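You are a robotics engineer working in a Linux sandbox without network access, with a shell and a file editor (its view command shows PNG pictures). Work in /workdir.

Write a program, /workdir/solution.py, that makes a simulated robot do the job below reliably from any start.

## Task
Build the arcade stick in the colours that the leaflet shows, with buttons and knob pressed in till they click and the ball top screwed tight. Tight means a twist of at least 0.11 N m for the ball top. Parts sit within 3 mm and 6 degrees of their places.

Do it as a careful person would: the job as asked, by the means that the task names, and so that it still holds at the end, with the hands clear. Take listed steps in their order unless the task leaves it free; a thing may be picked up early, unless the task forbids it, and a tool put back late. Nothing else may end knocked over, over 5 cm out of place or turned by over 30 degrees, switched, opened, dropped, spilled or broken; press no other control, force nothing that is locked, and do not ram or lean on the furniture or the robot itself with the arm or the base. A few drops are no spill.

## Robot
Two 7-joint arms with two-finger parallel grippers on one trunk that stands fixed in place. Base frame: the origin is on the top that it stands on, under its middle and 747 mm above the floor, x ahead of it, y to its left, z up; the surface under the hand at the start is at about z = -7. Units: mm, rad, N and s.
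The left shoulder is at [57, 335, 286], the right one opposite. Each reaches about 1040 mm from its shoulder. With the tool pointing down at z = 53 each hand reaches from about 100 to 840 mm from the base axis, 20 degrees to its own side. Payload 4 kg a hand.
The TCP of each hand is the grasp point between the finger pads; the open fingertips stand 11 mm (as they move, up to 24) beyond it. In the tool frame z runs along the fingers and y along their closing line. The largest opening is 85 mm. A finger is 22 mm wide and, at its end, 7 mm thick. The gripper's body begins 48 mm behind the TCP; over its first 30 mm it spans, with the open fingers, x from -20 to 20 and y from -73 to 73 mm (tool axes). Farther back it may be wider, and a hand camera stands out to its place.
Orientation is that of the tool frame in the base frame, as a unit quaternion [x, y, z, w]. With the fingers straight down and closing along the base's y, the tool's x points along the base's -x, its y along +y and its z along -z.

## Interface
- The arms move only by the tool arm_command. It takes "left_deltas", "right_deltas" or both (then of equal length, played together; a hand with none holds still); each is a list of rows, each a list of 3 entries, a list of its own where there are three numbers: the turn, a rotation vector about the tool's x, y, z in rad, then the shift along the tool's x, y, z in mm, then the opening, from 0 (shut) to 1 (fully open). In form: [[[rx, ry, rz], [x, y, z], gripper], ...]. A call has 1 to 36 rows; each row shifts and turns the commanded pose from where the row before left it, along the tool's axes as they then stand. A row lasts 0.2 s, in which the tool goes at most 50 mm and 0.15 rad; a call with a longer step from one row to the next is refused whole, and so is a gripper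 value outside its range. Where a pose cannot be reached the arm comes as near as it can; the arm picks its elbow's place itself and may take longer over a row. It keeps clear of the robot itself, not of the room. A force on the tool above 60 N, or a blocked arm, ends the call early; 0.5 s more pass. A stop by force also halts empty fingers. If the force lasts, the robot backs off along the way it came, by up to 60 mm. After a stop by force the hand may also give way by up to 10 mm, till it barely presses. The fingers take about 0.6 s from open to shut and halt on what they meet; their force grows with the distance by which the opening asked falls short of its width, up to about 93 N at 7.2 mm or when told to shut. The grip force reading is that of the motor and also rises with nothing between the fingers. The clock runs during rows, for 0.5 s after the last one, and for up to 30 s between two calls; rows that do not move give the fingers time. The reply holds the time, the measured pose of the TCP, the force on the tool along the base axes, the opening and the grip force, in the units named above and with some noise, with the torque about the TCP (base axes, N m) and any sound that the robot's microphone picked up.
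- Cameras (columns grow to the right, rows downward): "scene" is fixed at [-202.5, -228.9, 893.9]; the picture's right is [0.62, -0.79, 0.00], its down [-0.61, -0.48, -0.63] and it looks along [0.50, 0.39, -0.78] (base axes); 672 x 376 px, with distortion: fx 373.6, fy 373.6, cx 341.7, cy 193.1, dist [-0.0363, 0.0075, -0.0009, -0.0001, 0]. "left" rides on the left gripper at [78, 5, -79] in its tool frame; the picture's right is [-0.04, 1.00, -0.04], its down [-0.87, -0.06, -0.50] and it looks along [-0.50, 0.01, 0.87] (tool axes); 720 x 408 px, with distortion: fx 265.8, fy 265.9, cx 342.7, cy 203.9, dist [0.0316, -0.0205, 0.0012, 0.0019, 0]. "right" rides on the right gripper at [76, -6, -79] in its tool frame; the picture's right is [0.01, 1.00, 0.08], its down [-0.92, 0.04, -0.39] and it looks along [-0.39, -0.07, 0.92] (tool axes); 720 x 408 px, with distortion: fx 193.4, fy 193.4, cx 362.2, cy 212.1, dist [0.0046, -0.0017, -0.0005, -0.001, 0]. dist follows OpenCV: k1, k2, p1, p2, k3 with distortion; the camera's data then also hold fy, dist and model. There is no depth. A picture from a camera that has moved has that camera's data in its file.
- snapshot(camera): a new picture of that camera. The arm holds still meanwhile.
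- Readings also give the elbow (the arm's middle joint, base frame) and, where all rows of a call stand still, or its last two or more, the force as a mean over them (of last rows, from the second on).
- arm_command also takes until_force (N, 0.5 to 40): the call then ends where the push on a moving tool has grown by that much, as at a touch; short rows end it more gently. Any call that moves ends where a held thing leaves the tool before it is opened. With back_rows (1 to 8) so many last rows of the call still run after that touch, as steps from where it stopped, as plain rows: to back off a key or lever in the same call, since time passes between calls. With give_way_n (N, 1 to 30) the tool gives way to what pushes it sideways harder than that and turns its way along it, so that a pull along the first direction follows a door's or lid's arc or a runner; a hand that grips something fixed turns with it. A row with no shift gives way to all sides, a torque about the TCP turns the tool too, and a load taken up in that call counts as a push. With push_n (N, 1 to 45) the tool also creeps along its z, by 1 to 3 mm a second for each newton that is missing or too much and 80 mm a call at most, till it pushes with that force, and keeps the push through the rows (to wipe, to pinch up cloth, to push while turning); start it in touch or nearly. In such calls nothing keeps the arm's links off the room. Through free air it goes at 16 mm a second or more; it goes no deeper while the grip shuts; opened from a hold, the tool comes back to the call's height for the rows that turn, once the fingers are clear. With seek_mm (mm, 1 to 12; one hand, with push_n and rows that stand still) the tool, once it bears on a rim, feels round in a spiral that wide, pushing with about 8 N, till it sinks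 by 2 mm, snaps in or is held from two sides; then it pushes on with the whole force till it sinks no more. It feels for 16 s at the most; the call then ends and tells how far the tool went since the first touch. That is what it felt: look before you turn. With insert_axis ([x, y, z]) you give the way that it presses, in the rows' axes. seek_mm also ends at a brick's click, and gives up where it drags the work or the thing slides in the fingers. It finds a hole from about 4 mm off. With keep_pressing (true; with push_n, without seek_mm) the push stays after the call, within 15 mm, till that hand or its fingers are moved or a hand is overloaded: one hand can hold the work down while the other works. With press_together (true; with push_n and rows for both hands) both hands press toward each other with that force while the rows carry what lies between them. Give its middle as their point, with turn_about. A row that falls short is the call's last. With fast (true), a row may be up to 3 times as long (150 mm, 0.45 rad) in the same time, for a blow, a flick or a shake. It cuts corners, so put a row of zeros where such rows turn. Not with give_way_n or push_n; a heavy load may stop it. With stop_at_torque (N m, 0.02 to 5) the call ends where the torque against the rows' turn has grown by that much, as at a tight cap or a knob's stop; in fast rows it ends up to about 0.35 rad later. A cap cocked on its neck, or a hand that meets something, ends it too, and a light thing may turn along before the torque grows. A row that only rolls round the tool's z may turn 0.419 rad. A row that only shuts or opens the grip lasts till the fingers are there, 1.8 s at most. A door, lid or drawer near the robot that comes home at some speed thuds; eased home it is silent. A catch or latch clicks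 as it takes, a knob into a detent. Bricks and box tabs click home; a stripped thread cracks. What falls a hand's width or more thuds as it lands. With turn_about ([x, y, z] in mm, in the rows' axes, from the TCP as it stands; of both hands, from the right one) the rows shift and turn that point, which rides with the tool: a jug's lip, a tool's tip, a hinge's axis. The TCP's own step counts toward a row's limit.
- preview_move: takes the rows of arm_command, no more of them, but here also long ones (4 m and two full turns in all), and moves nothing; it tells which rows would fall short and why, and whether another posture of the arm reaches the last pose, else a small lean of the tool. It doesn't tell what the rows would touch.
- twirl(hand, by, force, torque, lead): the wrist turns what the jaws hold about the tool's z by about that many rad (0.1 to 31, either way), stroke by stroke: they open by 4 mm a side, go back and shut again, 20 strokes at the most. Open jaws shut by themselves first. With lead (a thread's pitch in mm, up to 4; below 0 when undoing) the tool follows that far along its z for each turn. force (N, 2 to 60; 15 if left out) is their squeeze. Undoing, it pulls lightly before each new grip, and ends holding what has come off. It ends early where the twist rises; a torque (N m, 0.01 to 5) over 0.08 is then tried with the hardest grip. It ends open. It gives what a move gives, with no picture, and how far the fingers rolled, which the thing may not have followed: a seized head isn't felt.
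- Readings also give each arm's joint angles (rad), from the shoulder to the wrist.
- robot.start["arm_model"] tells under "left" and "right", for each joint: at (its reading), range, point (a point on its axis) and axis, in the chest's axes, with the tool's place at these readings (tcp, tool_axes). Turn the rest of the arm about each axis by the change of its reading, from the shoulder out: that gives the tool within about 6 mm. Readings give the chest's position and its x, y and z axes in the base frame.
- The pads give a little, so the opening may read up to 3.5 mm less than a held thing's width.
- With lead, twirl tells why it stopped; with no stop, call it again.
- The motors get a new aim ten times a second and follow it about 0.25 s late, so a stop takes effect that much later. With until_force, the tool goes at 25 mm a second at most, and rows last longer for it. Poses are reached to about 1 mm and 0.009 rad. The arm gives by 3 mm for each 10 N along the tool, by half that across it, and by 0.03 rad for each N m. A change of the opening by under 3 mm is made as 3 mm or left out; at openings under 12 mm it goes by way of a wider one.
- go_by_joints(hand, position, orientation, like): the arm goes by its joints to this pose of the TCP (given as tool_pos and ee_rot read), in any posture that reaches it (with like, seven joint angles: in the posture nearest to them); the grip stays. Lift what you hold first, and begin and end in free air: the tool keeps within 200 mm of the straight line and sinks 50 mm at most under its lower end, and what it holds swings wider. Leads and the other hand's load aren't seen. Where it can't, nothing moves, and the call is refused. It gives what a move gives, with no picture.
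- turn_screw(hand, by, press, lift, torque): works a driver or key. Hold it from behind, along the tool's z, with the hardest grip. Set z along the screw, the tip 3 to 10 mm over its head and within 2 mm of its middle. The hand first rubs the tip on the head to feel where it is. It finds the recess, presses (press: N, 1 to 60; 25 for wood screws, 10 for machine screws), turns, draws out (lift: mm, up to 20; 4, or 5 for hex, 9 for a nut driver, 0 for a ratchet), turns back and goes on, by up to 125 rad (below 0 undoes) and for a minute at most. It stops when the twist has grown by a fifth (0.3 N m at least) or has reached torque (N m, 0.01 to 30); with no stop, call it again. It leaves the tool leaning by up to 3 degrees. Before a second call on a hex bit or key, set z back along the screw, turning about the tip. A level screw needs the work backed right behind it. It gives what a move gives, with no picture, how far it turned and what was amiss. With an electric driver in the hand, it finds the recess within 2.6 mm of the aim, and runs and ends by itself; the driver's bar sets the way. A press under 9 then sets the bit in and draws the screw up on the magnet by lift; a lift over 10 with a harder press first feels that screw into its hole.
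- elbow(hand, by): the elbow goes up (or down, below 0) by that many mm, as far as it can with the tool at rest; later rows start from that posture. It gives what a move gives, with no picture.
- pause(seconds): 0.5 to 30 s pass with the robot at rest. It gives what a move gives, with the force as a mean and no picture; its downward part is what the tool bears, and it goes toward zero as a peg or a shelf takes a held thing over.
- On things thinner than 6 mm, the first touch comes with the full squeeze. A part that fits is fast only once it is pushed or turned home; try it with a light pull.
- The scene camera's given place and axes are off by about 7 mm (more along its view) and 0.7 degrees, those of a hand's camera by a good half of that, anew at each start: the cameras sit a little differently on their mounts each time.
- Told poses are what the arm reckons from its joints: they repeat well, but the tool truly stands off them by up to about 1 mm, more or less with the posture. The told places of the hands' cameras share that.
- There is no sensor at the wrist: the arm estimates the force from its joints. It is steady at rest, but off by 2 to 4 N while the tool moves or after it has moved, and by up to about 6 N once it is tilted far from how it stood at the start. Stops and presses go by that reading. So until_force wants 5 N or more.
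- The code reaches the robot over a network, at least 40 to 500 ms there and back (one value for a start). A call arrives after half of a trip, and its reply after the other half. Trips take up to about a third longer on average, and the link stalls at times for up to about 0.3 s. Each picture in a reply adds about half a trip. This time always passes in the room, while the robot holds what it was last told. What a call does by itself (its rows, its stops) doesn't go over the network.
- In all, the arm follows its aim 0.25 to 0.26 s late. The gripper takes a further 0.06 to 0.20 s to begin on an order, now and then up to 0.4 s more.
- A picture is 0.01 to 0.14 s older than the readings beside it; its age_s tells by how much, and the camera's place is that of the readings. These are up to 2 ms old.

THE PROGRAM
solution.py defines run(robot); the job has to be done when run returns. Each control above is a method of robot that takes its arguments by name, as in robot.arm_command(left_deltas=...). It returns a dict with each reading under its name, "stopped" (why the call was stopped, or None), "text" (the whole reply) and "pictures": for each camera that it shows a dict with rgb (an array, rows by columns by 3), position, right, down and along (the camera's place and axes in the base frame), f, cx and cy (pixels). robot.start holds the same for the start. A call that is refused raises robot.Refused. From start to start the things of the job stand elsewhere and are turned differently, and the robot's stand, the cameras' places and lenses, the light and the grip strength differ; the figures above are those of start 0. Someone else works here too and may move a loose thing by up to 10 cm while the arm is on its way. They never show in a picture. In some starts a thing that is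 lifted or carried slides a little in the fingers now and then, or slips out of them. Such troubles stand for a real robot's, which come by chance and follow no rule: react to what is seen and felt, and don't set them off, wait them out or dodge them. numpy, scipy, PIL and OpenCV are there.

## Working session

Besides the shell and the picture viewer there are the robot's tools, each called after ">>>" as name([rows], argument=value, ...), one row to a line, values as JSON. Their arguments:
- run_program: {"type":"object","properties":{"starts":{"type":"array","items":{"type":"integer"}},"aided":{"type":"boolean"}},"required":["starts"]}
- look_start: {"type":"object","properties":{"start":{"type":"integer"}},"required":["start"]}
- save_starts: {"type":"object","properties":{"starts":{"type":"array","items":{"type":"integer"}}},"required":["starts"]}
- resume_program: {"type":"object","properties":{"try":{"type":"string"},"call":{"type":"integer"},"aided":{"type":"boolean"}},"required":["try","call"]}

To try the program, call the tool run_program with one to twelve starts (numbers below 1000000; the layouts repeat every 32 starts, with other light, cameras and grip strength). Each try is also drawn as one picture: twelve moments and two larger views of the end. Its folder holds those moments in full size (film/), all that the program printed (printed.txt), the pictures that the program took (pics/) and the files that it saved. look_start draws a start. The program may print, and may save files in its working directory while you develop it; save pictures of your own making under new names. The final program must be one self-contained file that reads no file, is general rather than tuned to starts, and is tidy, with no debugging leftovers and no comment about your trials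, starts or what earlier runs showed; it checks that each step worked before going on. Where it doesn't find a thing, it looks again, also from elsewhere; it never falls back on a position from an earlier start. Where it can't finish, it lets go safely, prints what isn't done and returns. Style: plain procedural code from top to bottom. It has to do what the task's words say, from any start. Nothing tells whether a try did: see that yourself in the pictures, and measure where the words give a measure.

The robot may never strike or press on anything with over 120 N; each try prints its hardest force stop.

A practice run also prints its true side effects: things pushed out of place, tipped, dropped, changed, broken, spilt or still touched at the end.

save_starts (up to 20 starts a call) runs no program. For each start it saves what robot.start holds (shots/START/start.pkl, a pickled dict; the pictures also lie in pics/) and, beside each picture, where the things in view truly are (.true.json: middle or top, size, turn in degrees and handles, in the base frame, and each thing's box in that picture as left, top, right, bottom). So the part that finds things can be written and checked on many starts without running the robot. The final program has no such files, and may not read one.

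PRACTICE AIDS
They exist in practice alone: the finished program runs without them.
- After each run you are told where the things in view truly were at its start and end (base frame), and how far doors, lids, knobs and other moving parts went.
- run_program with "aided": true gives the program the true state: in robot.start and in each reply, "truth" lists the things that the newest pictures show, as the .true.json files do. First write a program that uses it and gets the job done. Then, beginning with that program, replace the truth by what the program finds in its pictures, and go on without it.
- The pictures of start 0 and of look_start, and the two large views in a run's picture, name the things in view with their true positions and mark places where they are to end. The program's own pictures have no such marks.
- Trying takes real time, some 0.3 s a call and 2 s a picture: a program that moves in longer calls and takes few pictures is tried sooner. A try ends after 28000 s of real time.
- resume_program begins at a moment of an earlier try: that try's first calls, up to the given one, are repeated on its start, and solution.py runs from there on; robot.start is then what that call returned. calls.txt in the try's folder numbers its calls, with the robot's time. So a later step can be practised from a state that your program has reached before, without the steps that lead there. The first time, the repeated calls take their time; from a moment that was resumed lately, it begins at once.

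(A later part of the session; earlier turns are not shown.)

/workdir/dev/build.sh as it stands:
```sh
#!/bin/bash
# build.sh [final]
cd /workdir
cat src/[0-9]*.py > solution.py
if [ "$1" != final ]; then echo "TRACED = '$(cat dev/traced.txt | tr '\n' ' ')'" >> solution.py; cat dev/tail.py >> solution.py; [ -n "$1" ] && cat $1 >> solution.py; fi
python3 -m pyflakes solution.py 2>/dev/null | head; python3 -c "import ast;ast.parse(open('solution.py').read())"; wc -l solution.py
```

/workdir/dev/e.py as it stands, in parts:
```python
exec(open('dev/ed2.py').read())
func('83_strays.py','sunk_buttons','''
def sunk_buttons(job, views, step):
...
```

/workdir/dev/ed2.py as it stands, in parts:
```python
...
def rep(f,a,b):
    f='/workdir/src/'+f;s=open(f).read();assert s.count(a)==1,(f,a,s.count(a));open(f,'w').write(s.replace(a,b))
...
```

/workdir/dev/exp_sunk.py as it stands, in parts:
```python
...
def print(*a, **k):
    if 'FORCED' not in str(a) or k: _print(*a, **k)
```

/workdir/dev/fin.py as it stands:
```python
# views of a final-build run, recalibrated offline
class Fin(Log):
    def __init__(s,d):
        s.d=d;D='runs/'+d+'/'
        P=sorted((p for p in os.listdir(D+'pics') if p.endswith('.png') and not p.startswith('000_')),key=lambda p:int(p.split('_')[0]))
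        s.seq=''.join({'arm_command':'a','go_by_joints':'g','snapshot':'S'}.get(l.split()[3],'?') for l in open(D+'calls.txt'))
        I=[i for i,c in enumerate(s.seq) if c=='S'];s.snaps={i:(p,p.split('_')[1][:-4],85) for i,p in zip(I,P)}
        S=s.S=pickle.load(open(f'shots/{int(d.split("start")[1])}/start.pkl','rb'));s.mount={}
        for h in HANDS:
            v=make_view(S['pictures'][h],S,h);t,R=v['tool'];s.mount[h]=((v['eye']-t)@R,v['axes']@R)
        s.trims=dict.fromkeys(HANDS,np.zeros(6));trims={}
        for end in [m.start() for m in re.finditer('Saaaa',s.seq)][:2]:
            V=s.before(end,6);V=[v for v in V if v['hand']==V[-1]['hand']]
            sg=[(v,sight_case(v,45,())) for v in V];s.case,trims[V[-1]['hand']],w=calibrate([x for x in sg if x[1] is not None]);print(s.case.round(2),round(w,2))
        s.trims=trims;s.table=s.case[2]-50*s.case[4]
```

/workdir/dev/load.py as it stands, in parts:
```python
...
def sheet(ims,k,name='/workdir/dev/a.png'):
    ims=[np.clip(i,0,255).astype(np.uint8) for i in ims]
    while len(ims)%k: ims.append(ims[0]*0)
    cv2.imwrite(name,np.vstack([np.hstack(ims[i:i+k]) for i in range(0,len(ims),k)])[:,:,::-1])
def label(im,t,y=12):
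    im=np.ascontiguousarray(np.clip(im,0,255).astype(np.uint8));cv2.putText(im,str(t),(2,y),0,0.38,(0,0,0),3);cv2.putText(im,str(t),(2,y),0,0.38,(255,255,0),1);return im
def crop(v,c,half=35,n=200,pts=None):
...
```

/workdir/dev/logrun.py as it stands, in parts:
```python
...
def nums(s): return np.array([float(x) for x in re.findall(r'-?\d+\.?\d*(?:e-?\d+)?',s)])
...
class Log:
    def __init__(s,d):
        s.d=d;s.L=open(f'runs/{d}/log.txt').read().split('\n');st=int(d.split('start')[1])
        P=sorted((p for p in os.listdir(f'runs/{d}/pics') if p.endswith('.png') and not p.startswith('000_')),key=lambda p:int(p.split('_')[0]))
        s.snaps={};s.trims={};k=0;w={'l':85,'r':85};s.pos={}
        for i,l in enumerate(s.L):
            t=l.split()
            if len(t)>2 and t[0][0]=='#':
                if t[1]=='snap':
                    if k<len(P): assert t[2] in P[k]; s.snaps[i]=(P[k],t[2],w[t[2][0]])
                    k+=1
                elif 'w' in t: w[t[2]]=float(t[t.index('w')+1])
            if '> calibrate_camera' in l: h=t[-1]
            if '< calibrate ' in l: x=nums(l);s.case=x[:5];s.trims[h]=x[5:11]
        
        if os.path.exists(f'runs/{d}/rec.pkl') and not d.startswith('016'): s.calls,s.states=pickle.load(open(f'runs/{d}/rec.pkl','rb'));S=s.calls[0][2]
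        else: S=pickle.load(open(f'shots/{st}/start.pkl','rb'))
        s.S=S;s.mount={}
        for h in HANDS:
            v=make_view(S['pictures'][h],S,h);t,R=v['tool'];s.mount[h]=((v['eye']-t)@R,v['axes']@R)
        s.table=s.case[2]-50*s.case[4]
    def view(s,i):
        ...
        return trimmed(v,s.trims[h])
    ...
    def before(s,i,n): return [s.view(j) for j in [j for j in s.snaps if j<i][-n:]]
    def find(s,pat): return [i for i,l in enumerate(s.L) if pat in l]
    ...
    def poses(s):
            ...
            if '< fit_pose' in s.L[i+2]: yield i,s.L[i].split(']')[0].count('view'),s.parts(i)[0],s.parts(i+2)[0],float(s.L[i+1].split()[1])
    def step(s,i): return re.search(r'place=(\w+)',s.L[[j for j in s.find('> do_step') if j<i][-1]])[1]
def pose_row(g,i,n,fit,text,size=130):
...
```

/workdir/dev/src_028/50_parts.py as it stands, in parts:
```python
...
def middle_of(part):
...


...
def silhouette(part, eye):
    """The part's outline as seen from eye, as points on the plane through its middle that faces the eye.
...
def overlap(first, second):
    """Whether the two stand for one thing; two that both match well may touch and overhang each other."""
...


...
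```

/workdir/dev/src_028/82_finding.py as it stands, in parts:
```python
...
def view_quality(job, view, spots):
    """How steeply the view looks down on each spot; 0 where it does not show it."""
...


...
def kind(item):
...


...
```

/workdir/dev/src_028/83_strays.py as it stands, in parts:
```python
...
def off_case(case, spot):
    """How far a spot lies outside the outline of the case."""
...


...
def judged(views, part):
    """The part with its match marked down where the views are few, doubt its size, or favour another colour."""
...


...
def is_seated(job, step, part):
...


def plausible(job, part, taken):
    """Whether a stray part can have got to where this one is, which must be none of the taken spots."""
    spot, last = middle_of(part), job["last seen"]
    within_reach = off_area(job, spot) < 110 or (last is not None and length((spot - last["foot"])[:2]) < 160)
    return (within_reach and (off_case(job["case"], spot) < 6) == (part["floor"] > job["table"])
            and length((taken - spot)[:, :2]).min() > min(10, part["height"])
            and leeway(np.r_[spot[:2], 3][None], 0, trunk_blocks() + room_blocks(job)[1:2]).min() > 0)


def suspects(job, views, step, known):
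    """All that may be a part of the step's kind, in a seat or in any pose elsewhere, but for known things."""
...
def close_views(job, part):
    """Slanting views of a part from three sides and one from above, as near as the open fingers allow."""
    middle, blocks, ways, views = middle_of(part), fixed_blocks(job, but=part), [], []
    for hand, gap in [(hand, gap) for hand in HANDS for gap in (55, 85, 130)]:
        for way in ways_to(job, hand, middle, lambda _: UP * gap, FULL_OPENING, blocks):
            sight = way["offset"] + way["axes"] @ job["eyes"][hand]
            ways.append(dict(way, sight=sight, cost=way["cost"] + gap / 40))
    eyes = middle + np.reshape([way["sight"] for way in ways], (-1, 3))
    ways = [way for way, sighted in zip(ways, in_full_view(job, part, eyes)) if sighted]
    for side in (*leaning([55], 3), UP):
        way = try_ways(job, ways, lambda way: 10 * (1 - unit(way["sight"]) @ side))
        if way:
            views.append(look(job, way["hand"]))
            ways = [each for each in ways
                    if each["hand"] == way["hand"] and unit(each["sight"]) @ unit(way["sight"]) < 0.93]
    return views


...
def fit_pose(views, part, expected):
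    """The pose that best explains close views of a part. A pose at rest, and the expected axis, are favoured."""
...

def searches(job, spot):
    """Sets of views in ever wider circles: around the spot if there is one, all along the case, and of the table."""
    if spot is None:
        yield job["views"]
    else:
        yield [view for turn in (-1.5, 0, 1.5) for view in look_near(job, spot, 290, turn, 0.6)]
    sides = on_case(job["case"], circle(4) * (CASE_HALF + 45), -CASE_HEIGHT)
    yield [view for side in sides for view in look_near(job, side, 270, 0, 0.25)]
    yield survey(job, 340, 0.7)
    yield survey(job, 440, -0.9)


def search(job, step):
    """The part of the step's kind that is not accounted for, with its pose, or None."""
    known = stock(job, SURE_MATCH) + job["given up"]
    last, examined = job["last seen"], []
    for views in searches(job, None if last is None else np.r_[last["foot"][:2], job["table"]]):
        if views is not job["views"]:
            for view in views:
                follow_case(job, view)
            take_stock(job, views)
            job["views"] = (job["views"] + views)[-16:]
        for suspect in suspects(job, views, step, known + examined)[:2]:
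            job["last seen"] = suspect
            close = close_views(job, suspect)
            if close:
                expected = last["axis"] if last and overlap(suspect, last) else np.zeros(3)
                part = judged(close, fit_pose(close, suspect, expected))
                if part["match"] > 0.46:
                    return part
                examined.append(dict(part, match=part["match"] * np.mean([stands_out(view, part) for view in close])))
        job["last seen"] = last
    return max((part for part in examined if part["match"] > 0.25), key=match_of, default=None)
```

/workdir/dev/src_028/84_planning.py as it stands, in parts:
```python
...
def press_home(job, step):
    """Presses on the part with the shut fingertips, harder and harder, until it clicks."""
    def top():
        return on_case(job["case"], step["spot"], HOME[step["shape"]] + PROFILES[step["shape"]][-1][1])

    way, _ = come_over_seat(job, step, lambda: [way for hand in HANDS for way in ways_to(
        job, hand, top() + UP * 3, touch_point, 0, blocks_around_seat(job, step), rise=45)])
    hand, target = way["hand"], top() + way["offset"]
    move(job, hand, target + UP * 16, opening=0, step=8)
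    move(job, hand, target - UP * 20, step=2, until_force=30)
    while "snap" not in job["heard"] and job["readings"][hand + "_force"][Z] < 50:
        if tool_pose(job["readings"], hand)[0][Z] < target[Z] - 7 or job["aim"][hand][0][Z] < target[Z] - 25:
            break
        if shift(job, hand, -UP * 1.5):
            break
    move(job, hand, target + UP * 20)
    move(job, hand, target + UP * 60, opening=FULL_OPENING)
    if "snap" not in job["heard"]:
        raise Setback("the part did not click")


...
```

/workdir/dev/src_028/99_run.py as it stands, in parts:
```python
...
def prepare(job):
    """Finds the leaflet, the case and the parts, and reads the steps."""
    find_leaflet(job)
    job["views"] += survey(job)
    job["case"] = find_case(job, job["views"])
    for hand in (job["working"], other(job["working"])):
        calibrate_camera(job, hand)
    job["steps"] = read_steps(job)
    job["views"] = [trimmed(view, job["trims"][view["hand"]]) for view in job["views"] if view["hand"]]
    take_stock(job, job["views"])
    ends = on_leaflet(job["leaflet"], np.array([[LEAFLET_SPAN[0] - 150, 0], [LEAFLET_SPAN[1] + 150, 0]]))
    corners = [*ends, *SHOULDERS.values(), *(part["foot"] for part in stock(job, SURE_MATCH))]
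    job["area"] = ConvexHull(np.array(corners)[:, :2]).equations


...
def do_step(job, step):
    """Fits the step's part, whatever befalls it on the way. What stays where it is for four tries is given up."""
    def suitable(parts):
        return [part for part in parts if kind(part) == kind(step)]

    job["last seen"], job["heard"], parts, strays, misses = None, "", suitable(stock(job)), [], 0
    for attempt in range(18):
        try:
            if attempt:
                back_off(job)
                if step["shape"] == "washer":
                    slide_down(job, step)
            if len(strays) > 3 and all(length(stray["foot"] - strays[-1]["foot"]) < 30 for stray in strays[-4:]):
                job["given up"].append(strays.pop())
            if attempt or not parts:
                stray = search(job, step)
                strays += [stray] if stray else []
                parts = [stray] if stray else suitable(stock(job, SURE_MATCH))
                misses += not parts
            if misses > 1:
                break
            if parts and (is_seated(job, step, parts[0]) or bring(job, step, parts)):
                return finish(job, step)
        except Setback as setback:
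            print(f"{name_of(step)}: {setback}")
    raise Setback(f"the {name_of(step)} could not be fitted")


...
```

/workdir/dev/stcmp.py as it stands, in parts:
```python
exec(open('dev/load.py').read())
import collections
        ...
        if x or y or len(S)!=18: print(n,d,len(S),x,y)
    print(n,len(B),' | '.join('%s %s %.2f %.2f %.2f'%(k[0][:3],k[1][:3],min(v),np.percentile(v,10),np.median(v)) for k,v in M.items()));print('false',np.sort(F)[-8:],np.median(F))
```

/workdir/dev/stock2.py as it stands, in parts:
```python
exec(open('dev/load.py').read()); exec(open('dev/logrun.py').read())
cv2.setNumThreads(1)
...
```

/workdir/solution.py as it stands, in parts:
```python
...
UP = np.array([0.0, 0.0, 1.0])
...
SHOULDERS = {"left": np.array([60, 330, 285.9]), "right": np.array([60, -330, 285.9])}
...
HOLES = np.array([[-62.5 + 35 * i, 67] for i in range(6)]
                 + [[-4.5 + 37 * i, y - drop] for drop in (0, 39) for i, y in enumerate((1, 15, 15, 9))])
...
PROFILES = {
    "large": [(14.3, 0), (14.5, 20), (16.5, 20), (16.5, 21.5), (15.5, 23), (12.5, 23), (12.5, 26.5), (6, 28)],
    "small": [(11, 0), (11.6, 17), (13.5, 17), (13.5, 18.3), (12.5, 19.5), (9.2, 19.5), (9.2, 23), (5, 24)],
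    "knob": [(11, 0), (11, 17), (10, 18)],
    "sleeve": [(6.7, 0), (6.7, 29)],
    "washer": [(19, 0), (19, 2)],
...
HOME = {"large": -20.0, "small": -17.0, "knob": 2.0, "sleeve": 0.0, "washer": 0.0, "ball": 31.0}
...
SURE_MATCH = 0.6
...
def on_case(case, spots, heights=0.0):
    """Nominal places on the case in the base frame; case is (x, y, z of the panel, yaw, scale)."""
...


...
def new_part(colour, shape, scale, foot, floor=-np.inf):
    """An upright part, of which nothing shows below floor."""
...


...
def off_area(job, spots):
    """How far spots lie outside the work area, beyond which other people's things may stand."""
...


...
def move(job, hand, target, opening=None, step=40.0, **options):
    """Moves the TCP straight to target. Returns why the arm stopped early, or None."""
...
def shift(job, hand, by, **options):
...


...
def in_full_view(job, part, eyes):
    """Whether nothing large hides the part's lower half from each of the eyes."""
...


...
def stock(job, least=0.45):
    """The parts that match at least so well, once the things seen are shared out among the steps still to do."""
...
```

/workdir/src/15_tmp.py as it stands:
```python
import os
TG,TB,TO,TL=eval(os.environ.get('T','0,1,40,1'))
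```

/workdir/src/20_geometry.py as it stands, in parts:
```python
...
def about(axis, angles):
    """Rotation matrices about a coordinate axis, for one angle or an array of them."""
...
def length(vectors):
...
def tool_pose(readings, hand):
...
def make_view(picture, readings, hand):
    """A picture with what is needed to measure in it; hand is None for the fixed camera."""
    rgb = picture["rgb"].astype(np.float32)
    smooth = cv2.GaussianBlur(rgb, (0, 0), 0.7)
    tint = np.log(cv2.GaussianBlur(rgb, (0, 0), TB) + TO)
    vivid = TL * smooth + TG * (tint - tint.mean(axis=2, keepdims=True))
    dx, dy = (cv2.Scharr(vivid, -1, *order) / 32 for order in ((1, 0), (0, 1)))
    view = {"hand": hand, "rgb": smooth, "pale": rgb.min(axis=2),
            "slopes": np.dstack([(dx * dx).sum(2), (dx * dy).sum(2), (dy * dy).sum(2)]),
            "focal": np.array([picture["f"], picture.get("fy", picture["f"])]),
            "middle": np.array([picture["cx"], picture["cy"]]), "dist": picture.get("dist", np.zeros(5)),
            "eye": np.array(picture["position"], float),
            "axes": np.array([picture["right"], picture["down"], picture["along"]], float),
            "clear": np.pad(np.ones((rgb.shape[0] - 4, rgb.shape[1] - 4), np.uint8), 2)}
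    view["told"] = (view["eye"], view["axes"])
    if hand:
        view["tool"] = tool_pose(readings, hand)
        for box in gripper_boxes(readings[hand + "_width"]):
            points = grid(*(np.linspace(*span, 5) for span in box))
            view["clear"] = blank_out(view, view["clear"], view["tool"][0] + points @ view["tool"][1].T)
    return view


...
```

```bash
cd /workdir && cat > dev/t.py <<'E'
exec(open('dev/load.py').read()); exec(open('dev/logrun.py').read())
B=pickle.load(open('dev/st_1.pkl','rb'))
lo=sorted(((p['match'],d,p) for d,(S,P) in B.items() for p in S),key=lambda x:x[0])[:7]
fa=sorted(((p['match'],d,p) for d,(S,P) in B.items() for p in P if not any(overlap(p,s) for s in S)),key=lambda x:-x[0])[:14]
ims=[]
for m,d,p in lo+fa:
    g=Log(d);job=g.job(g.find('> do_step')[0]);V=[g.view(j) for j in g.snaps if j<g.find('> calibrate_camera')[0]]
    v=max(V,key=lambda v:view_quality(job,v,middle_of(p)[None])[0])
    l=(p['foot']-job['leaflet'][:3])@about(Z,job['leaflet'][3])
    ims.append(label(label(crop(v,middle_of(p),50,170,silhouette(p,v['eye'])),'%s %s %.2f'%(*kind(p),m)),'%s %d %d'%(d[9:],*l[:2]),160))
sheet(ims,7)
E=[];
for d,(S,P) in B.items():
    job=pickle.load(open(f'runs/{d}/rec.pkl','rb'))[1][-1][2]
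    l=np.array([(p['foot']-job['leaflet'][:3])@about(Z,job['leaflet'][3]) for p in S]);E.append(np.r_[l[:,1].min(),l[:,1].max(),l[:,0].min(),l[:,0].max(),np.degrees(job['leaflet'][3])])
print(np.percentile(E,[0,5,25,50,75,95,100],axis=0).round())
E
python3 dev/t.py
```

```text
[[-450.  406. -504.  -71.  -43.]
 [-362.  430. -495.  -46.   -8.]
 [-297.  486. -461.  -11.   -2.]
 [-270.  529. -443.    3.    1.]
 [-247.  547. -417.   24.    4.]
 [-196.  576. -335.   58.    6.]
 [-121.  673. -325.   86.    8.]]
```

View /workdir/dev/a.png

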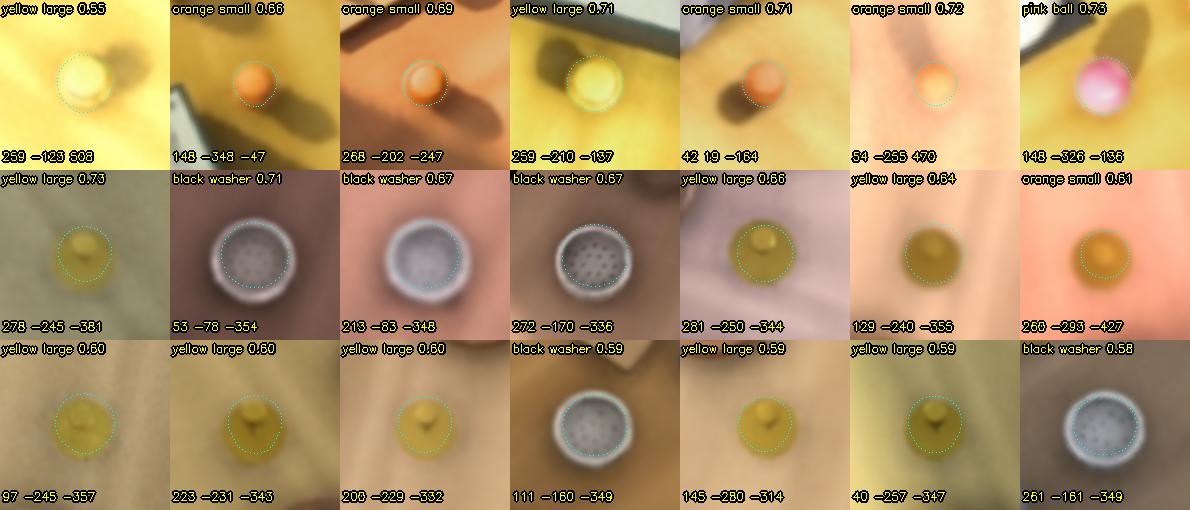

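```bash
cd /workdir && cat > dev/pose2.py <<'E'
exec(open('dev/load.py').read()); exec(open('dev/logrun.py').read())
cv2.setNumThreads(1);R={}
for d in sorted(os.listdir('runs')):
    if not os.path.exists(f'runs/{d}/log.txt') or d<'017' or '< fit_pose' not in open(f'runs/{d}/log.txt').read(): continue
    g=Log(d);seen=[]
    for i,n,a,fit,t in g.poses():
        if max(g.snaps)<i-6 or any(length(fit['foot']-s)<3 for s in seen): continue
        seen.append(fit['foot']);V=g.before(i,n)
        a['floor']=g.table if off_case(g.case,fit['foot'])>6 or middle_of(fit)[2]<g.case[2]-15 else g.case[2]
        e=nums(g.L[i].split('>')[-1]);R[d,i,n]=judged(V,fit_pose(V,a,e if len(e)==3 else np.zeros(3)))
    pickle.dump(R,open('dev/po_%s.pkl'%sys.argv[1],'wb'))
E
export OMP_NUM_THREADS=1 OPENBLAS_NUM_THREADS=1; (T=0,1,40,1 python3 dev/pose2.py 0 & T=500,1,70,1 python3 dev/pose2.py 1; wait); echo done
```

```text
Still running in the background as job /tmp/bash_jobs.1000/dafdb8fb8994 (pid 4612).
```

```bash
cd /workdir && cat > dev/pocmp.py <<'E'
exec(open('dev/load.py').read()); exec(open('dev/logrun.py').read())
import collections
A=pickle.load(open('dev/po_0.pkl','rb'));B=pickle.load(open(f'dev/po_{sys.argv[1]}.pkl','rb'));M=collections.defaultdict(list);rows=[]
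for k in A:
    a,b=A[k],B[k];c=a['axis']@b['axis']
    if a['shape'] in('sleeve','washer'): c=abs(c)
    if a['match']>0.46: M[a['shape']].append((a['match'],b['match']))
    if max(a['match'],b['match'])>0.44 and (c<0.94 or (a['match']>.46)!=(b['match']>.46) or length(middle_of(a)-middle_of(b))>3):
        g=Log(k[0]);t=lambda p:'%.2f t%d'%(p['match'],np.degrees(np.arccos(np.clip(p['axis'][2],-1,1))))
        rows.append(np.hstack([pose_row(g,k[1],k[2],a,f'{k[0]} {k[1]} {kind(a)} old '+t(a),85),pose_row(g,k[1],k[2],b,'new '+t(b),85)]))
print(len(A),len(rows))
for s,v in M.items(): print(s,len(v),np.min(v,axis=0),np.median(v,axis=0))
sheet(rows[:24],2)
E
python3 dev/pocmp.py 1
```

```text
357 7
small 45 [0.47 0.43] [0.71 0.85]
knob 18 [0.54 0.58] [0.74 0.92]
large 27 [0.49 0.7 ] [0.79 0.89]
sleeve 13 [0.59 0.72] [0.87 0.87]
ball 40 [0.59 0.73] [0.75 0.9 ]
washer 27 [0.49 0.51] [0.85 0.88]
```

View /workdir/dev/a.png

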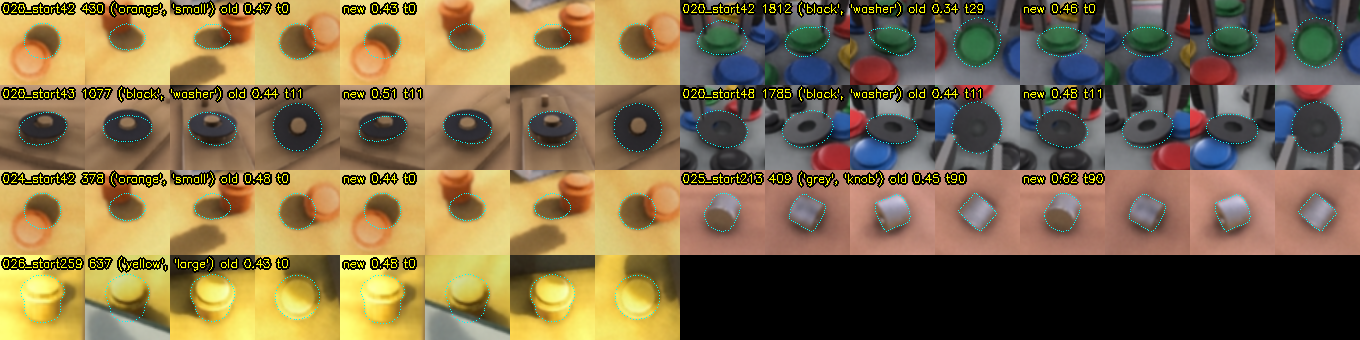

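```bash
cd /workdir && rm src/15_tmp.py && cat > dev/t.py <<'E'
exec(open('dev/ed2.py').read())
rep('20_geometry.py','''    tint = np.log(cv2.GaussianBlur(rgb, (0, 0), TB) + TO)
    vivid = TL * smooth + TG * (tint - tint.mean(axis=2, keepdims=True))
''','''    tint = np.log(cv2.GaussianBlur(rgb, (0, 0), 1) + 70)
    vivid = smooth + 500 * (tint - tint.mean(axis=2, keepdims=True))
''')
rep('20_geometry.py','''    """A picture with what is needed to measure in it; hand is None for the fixed camera."""
''','''    """A picture with what is needed to measure in it; hand is None for the fixed camera.

    In its slopes a change of colour weighs more than one of brightness, which may be a mere shadow.
    """
''')
rep('84_planning.py','''    """Presses on the part with the shut fingertips, harder and harder, until it clicks."""
    def top():
        return on_case(job["case"], step["spot"], HOME[step["shape"]] + PROFILES[step["shape"]][-1][1])
''','''    """Presses on the part with the shut fingertips, harder and harder, until it clicks.

    An outstretched arm is soft and pushes askew, so its aim may go deep and yields to the sideways force.
    """
    def top():
        return on_case(job["case"], step["spot"], HOME[step["shape"]] + PROFILES[step["shape"]][-1][1])

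    def force():
        return np.array(job["readings"][hand + "_force"])
''')
rep('84_planning.py','''    move(job, hand, target - UP * 20, step=2, until_force=30)
    while "snap" not in job["heard"] and job["readings"][hand + "_force"][Z] < 50:
        if tool_pose(job["readings"], hand)[0][Z] < target[Z] - 7 or job["aim"][hand][0][Z] < target[Z] - 25:
            break
        if shift(job, hand, -UP * 1.5):
''','''    idle = force()
    move(job, hand, target - UP * 20, step=2, until_force=30)
    while "snap" not in job["heard"] and force()[Z] < 50:
        if tool_pose(job["readings"], hand)[0][Z] < target[Z] - 7 or job["aim"][hand][0][Z] < target[Z] - 70:
            break
        if shift(job, hand, (force() - idle) * [0.06, 0.06, 0] - UP * 1.5):
''')
rep('99_run.py','''    corners = [*ends, *SHOULDERS.values(), *(part["foot"] for part in stock(job, SURE_MATCH))]
''','''    corners = [*ends, *(ends * [0, 1, 1]), *(part["foot"] for part in stock(job, SURE_MATCH))]
''')
rep('99_run.py','strays += [stray] if stray else []','strays += [stray] if stray and not is_seated(job, step, stray) else []')
rep('83_strays.py','''    """Slanting views of a part from three sides and one from above, as near as the open fingers allow."""
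''','''    """Slanting views of a part from three sides and one from above, as near as the open fingers allow.

    The farther the camera is outside the work area, the higher it stays.
    """
''')
rep('83_strays.py','''    ways = [way for way, sighted in zip(ways, in_full_view(job, part, eyes)) if sighted]
''','''    usable = in_full_view(job, part, eyes) & (eyes[:, Z] - job["table"] > off_area(job, eyes) + 60)
    ways = [ways[index] for index in np.flatnonzero(usable)]
''')
rep('83_strays.py','''def searches(job, spot):''','''def examine(job, views, step, suspect, known, last):
    """What close views make of a suspect or, if that may be but its shadow, of the likeliest thing beside it."""
    def verdict(start):
        expected = last["axis"] if last and overlap(start, last) else np.zeros(3)
        return judged(views, fit_pose(views, start, expected))

    part = verdict(suspect)
    if part["match"] > SURE_MATCH:
        return part
    beside = [each for each in suspects(job, views, step, known) if length(each["foot"] - suspect["foot"]) < 60]
    return max([part, *map(verdict, beside[:1])], key=match_of)


def searches(job, spot):''')
rep('83_strays.py','''                expected = last["axis"] if last and overlap(suspect, last) else np.zeros(3)
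                part = judged(close, fit_pose(close, suspect, expected))
''','''                part = examine(job, close, step, suspect, known, last)
''')
E
python3 dev/t.py; dev/build.sh final; awk 'length>120' solution.py
cat > dev/t.py <<'E'
exec(open('dev/load.py').read()); exec(open('dev/logrun.py').read()); exec(open('dev/fin.py').read())
g=Fin('028_start339');h=Log('027_start51');job=h.job(h.find('> do_step')[0]);job.update(case=g.case,table=g.table)
p=new_part('orange','small',g.case[4],np.array([412,-259,g.table]),g.table);job['last seen']=p
V=[g.view(i) for i in (229,231,234,237)];t=time.time()
f=examine(job,V,dict(place=5,colour='orange',shape='small',spot=HOLES[5]),p,[],None);print(f['foot'],f['axis'],f['match'],time.time()-t)
g=Log('024_start42')
for i,n,a,fit,t in g.poses():
    if i==378:
        job=g.job(i);a['floor']=g.table;job['last seen']=a
        f=examine(job,g.before(i,n),dict(place=5,colour='orange',shape='small',spot=HOLES[5]),a,[],None);print(a['foot'],f['foot'],f['axis'],f['match'])
E
python3 dev/t.py
```

```text
1847 solution.py
[245.62  95.61  39.77  -1.48   0.94] 0.13
[245.68  95.42  37.73  -1.48   0.94] 0.13
[ 444.69 -260.54   -7.41] [0. 0. 1.] 0.6511906256004079 10.47801423072815
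[ 531.19 -297.52  -14.33] [ 547.84 -303.73   -6.8 ] [0. 0. 1.] 0.7115521049187645
```

```bash
cd /workdir && echo examine >> dev/traced.txt && dev/build.sh && rm -rf dev/src_030 && cp -r src dev/src_030
cat dev/traced.txt | tr '\n' ' '
```

```text
1912 solution.py
survey find_case feel_panel calibrate_camera calibrate read_colours park do_step pick put_in insert press_home screw_tight back_off check_case follow_case take_stock search suspects close_views fit_pose set_down check_seated twists_tight bring  examine 
```

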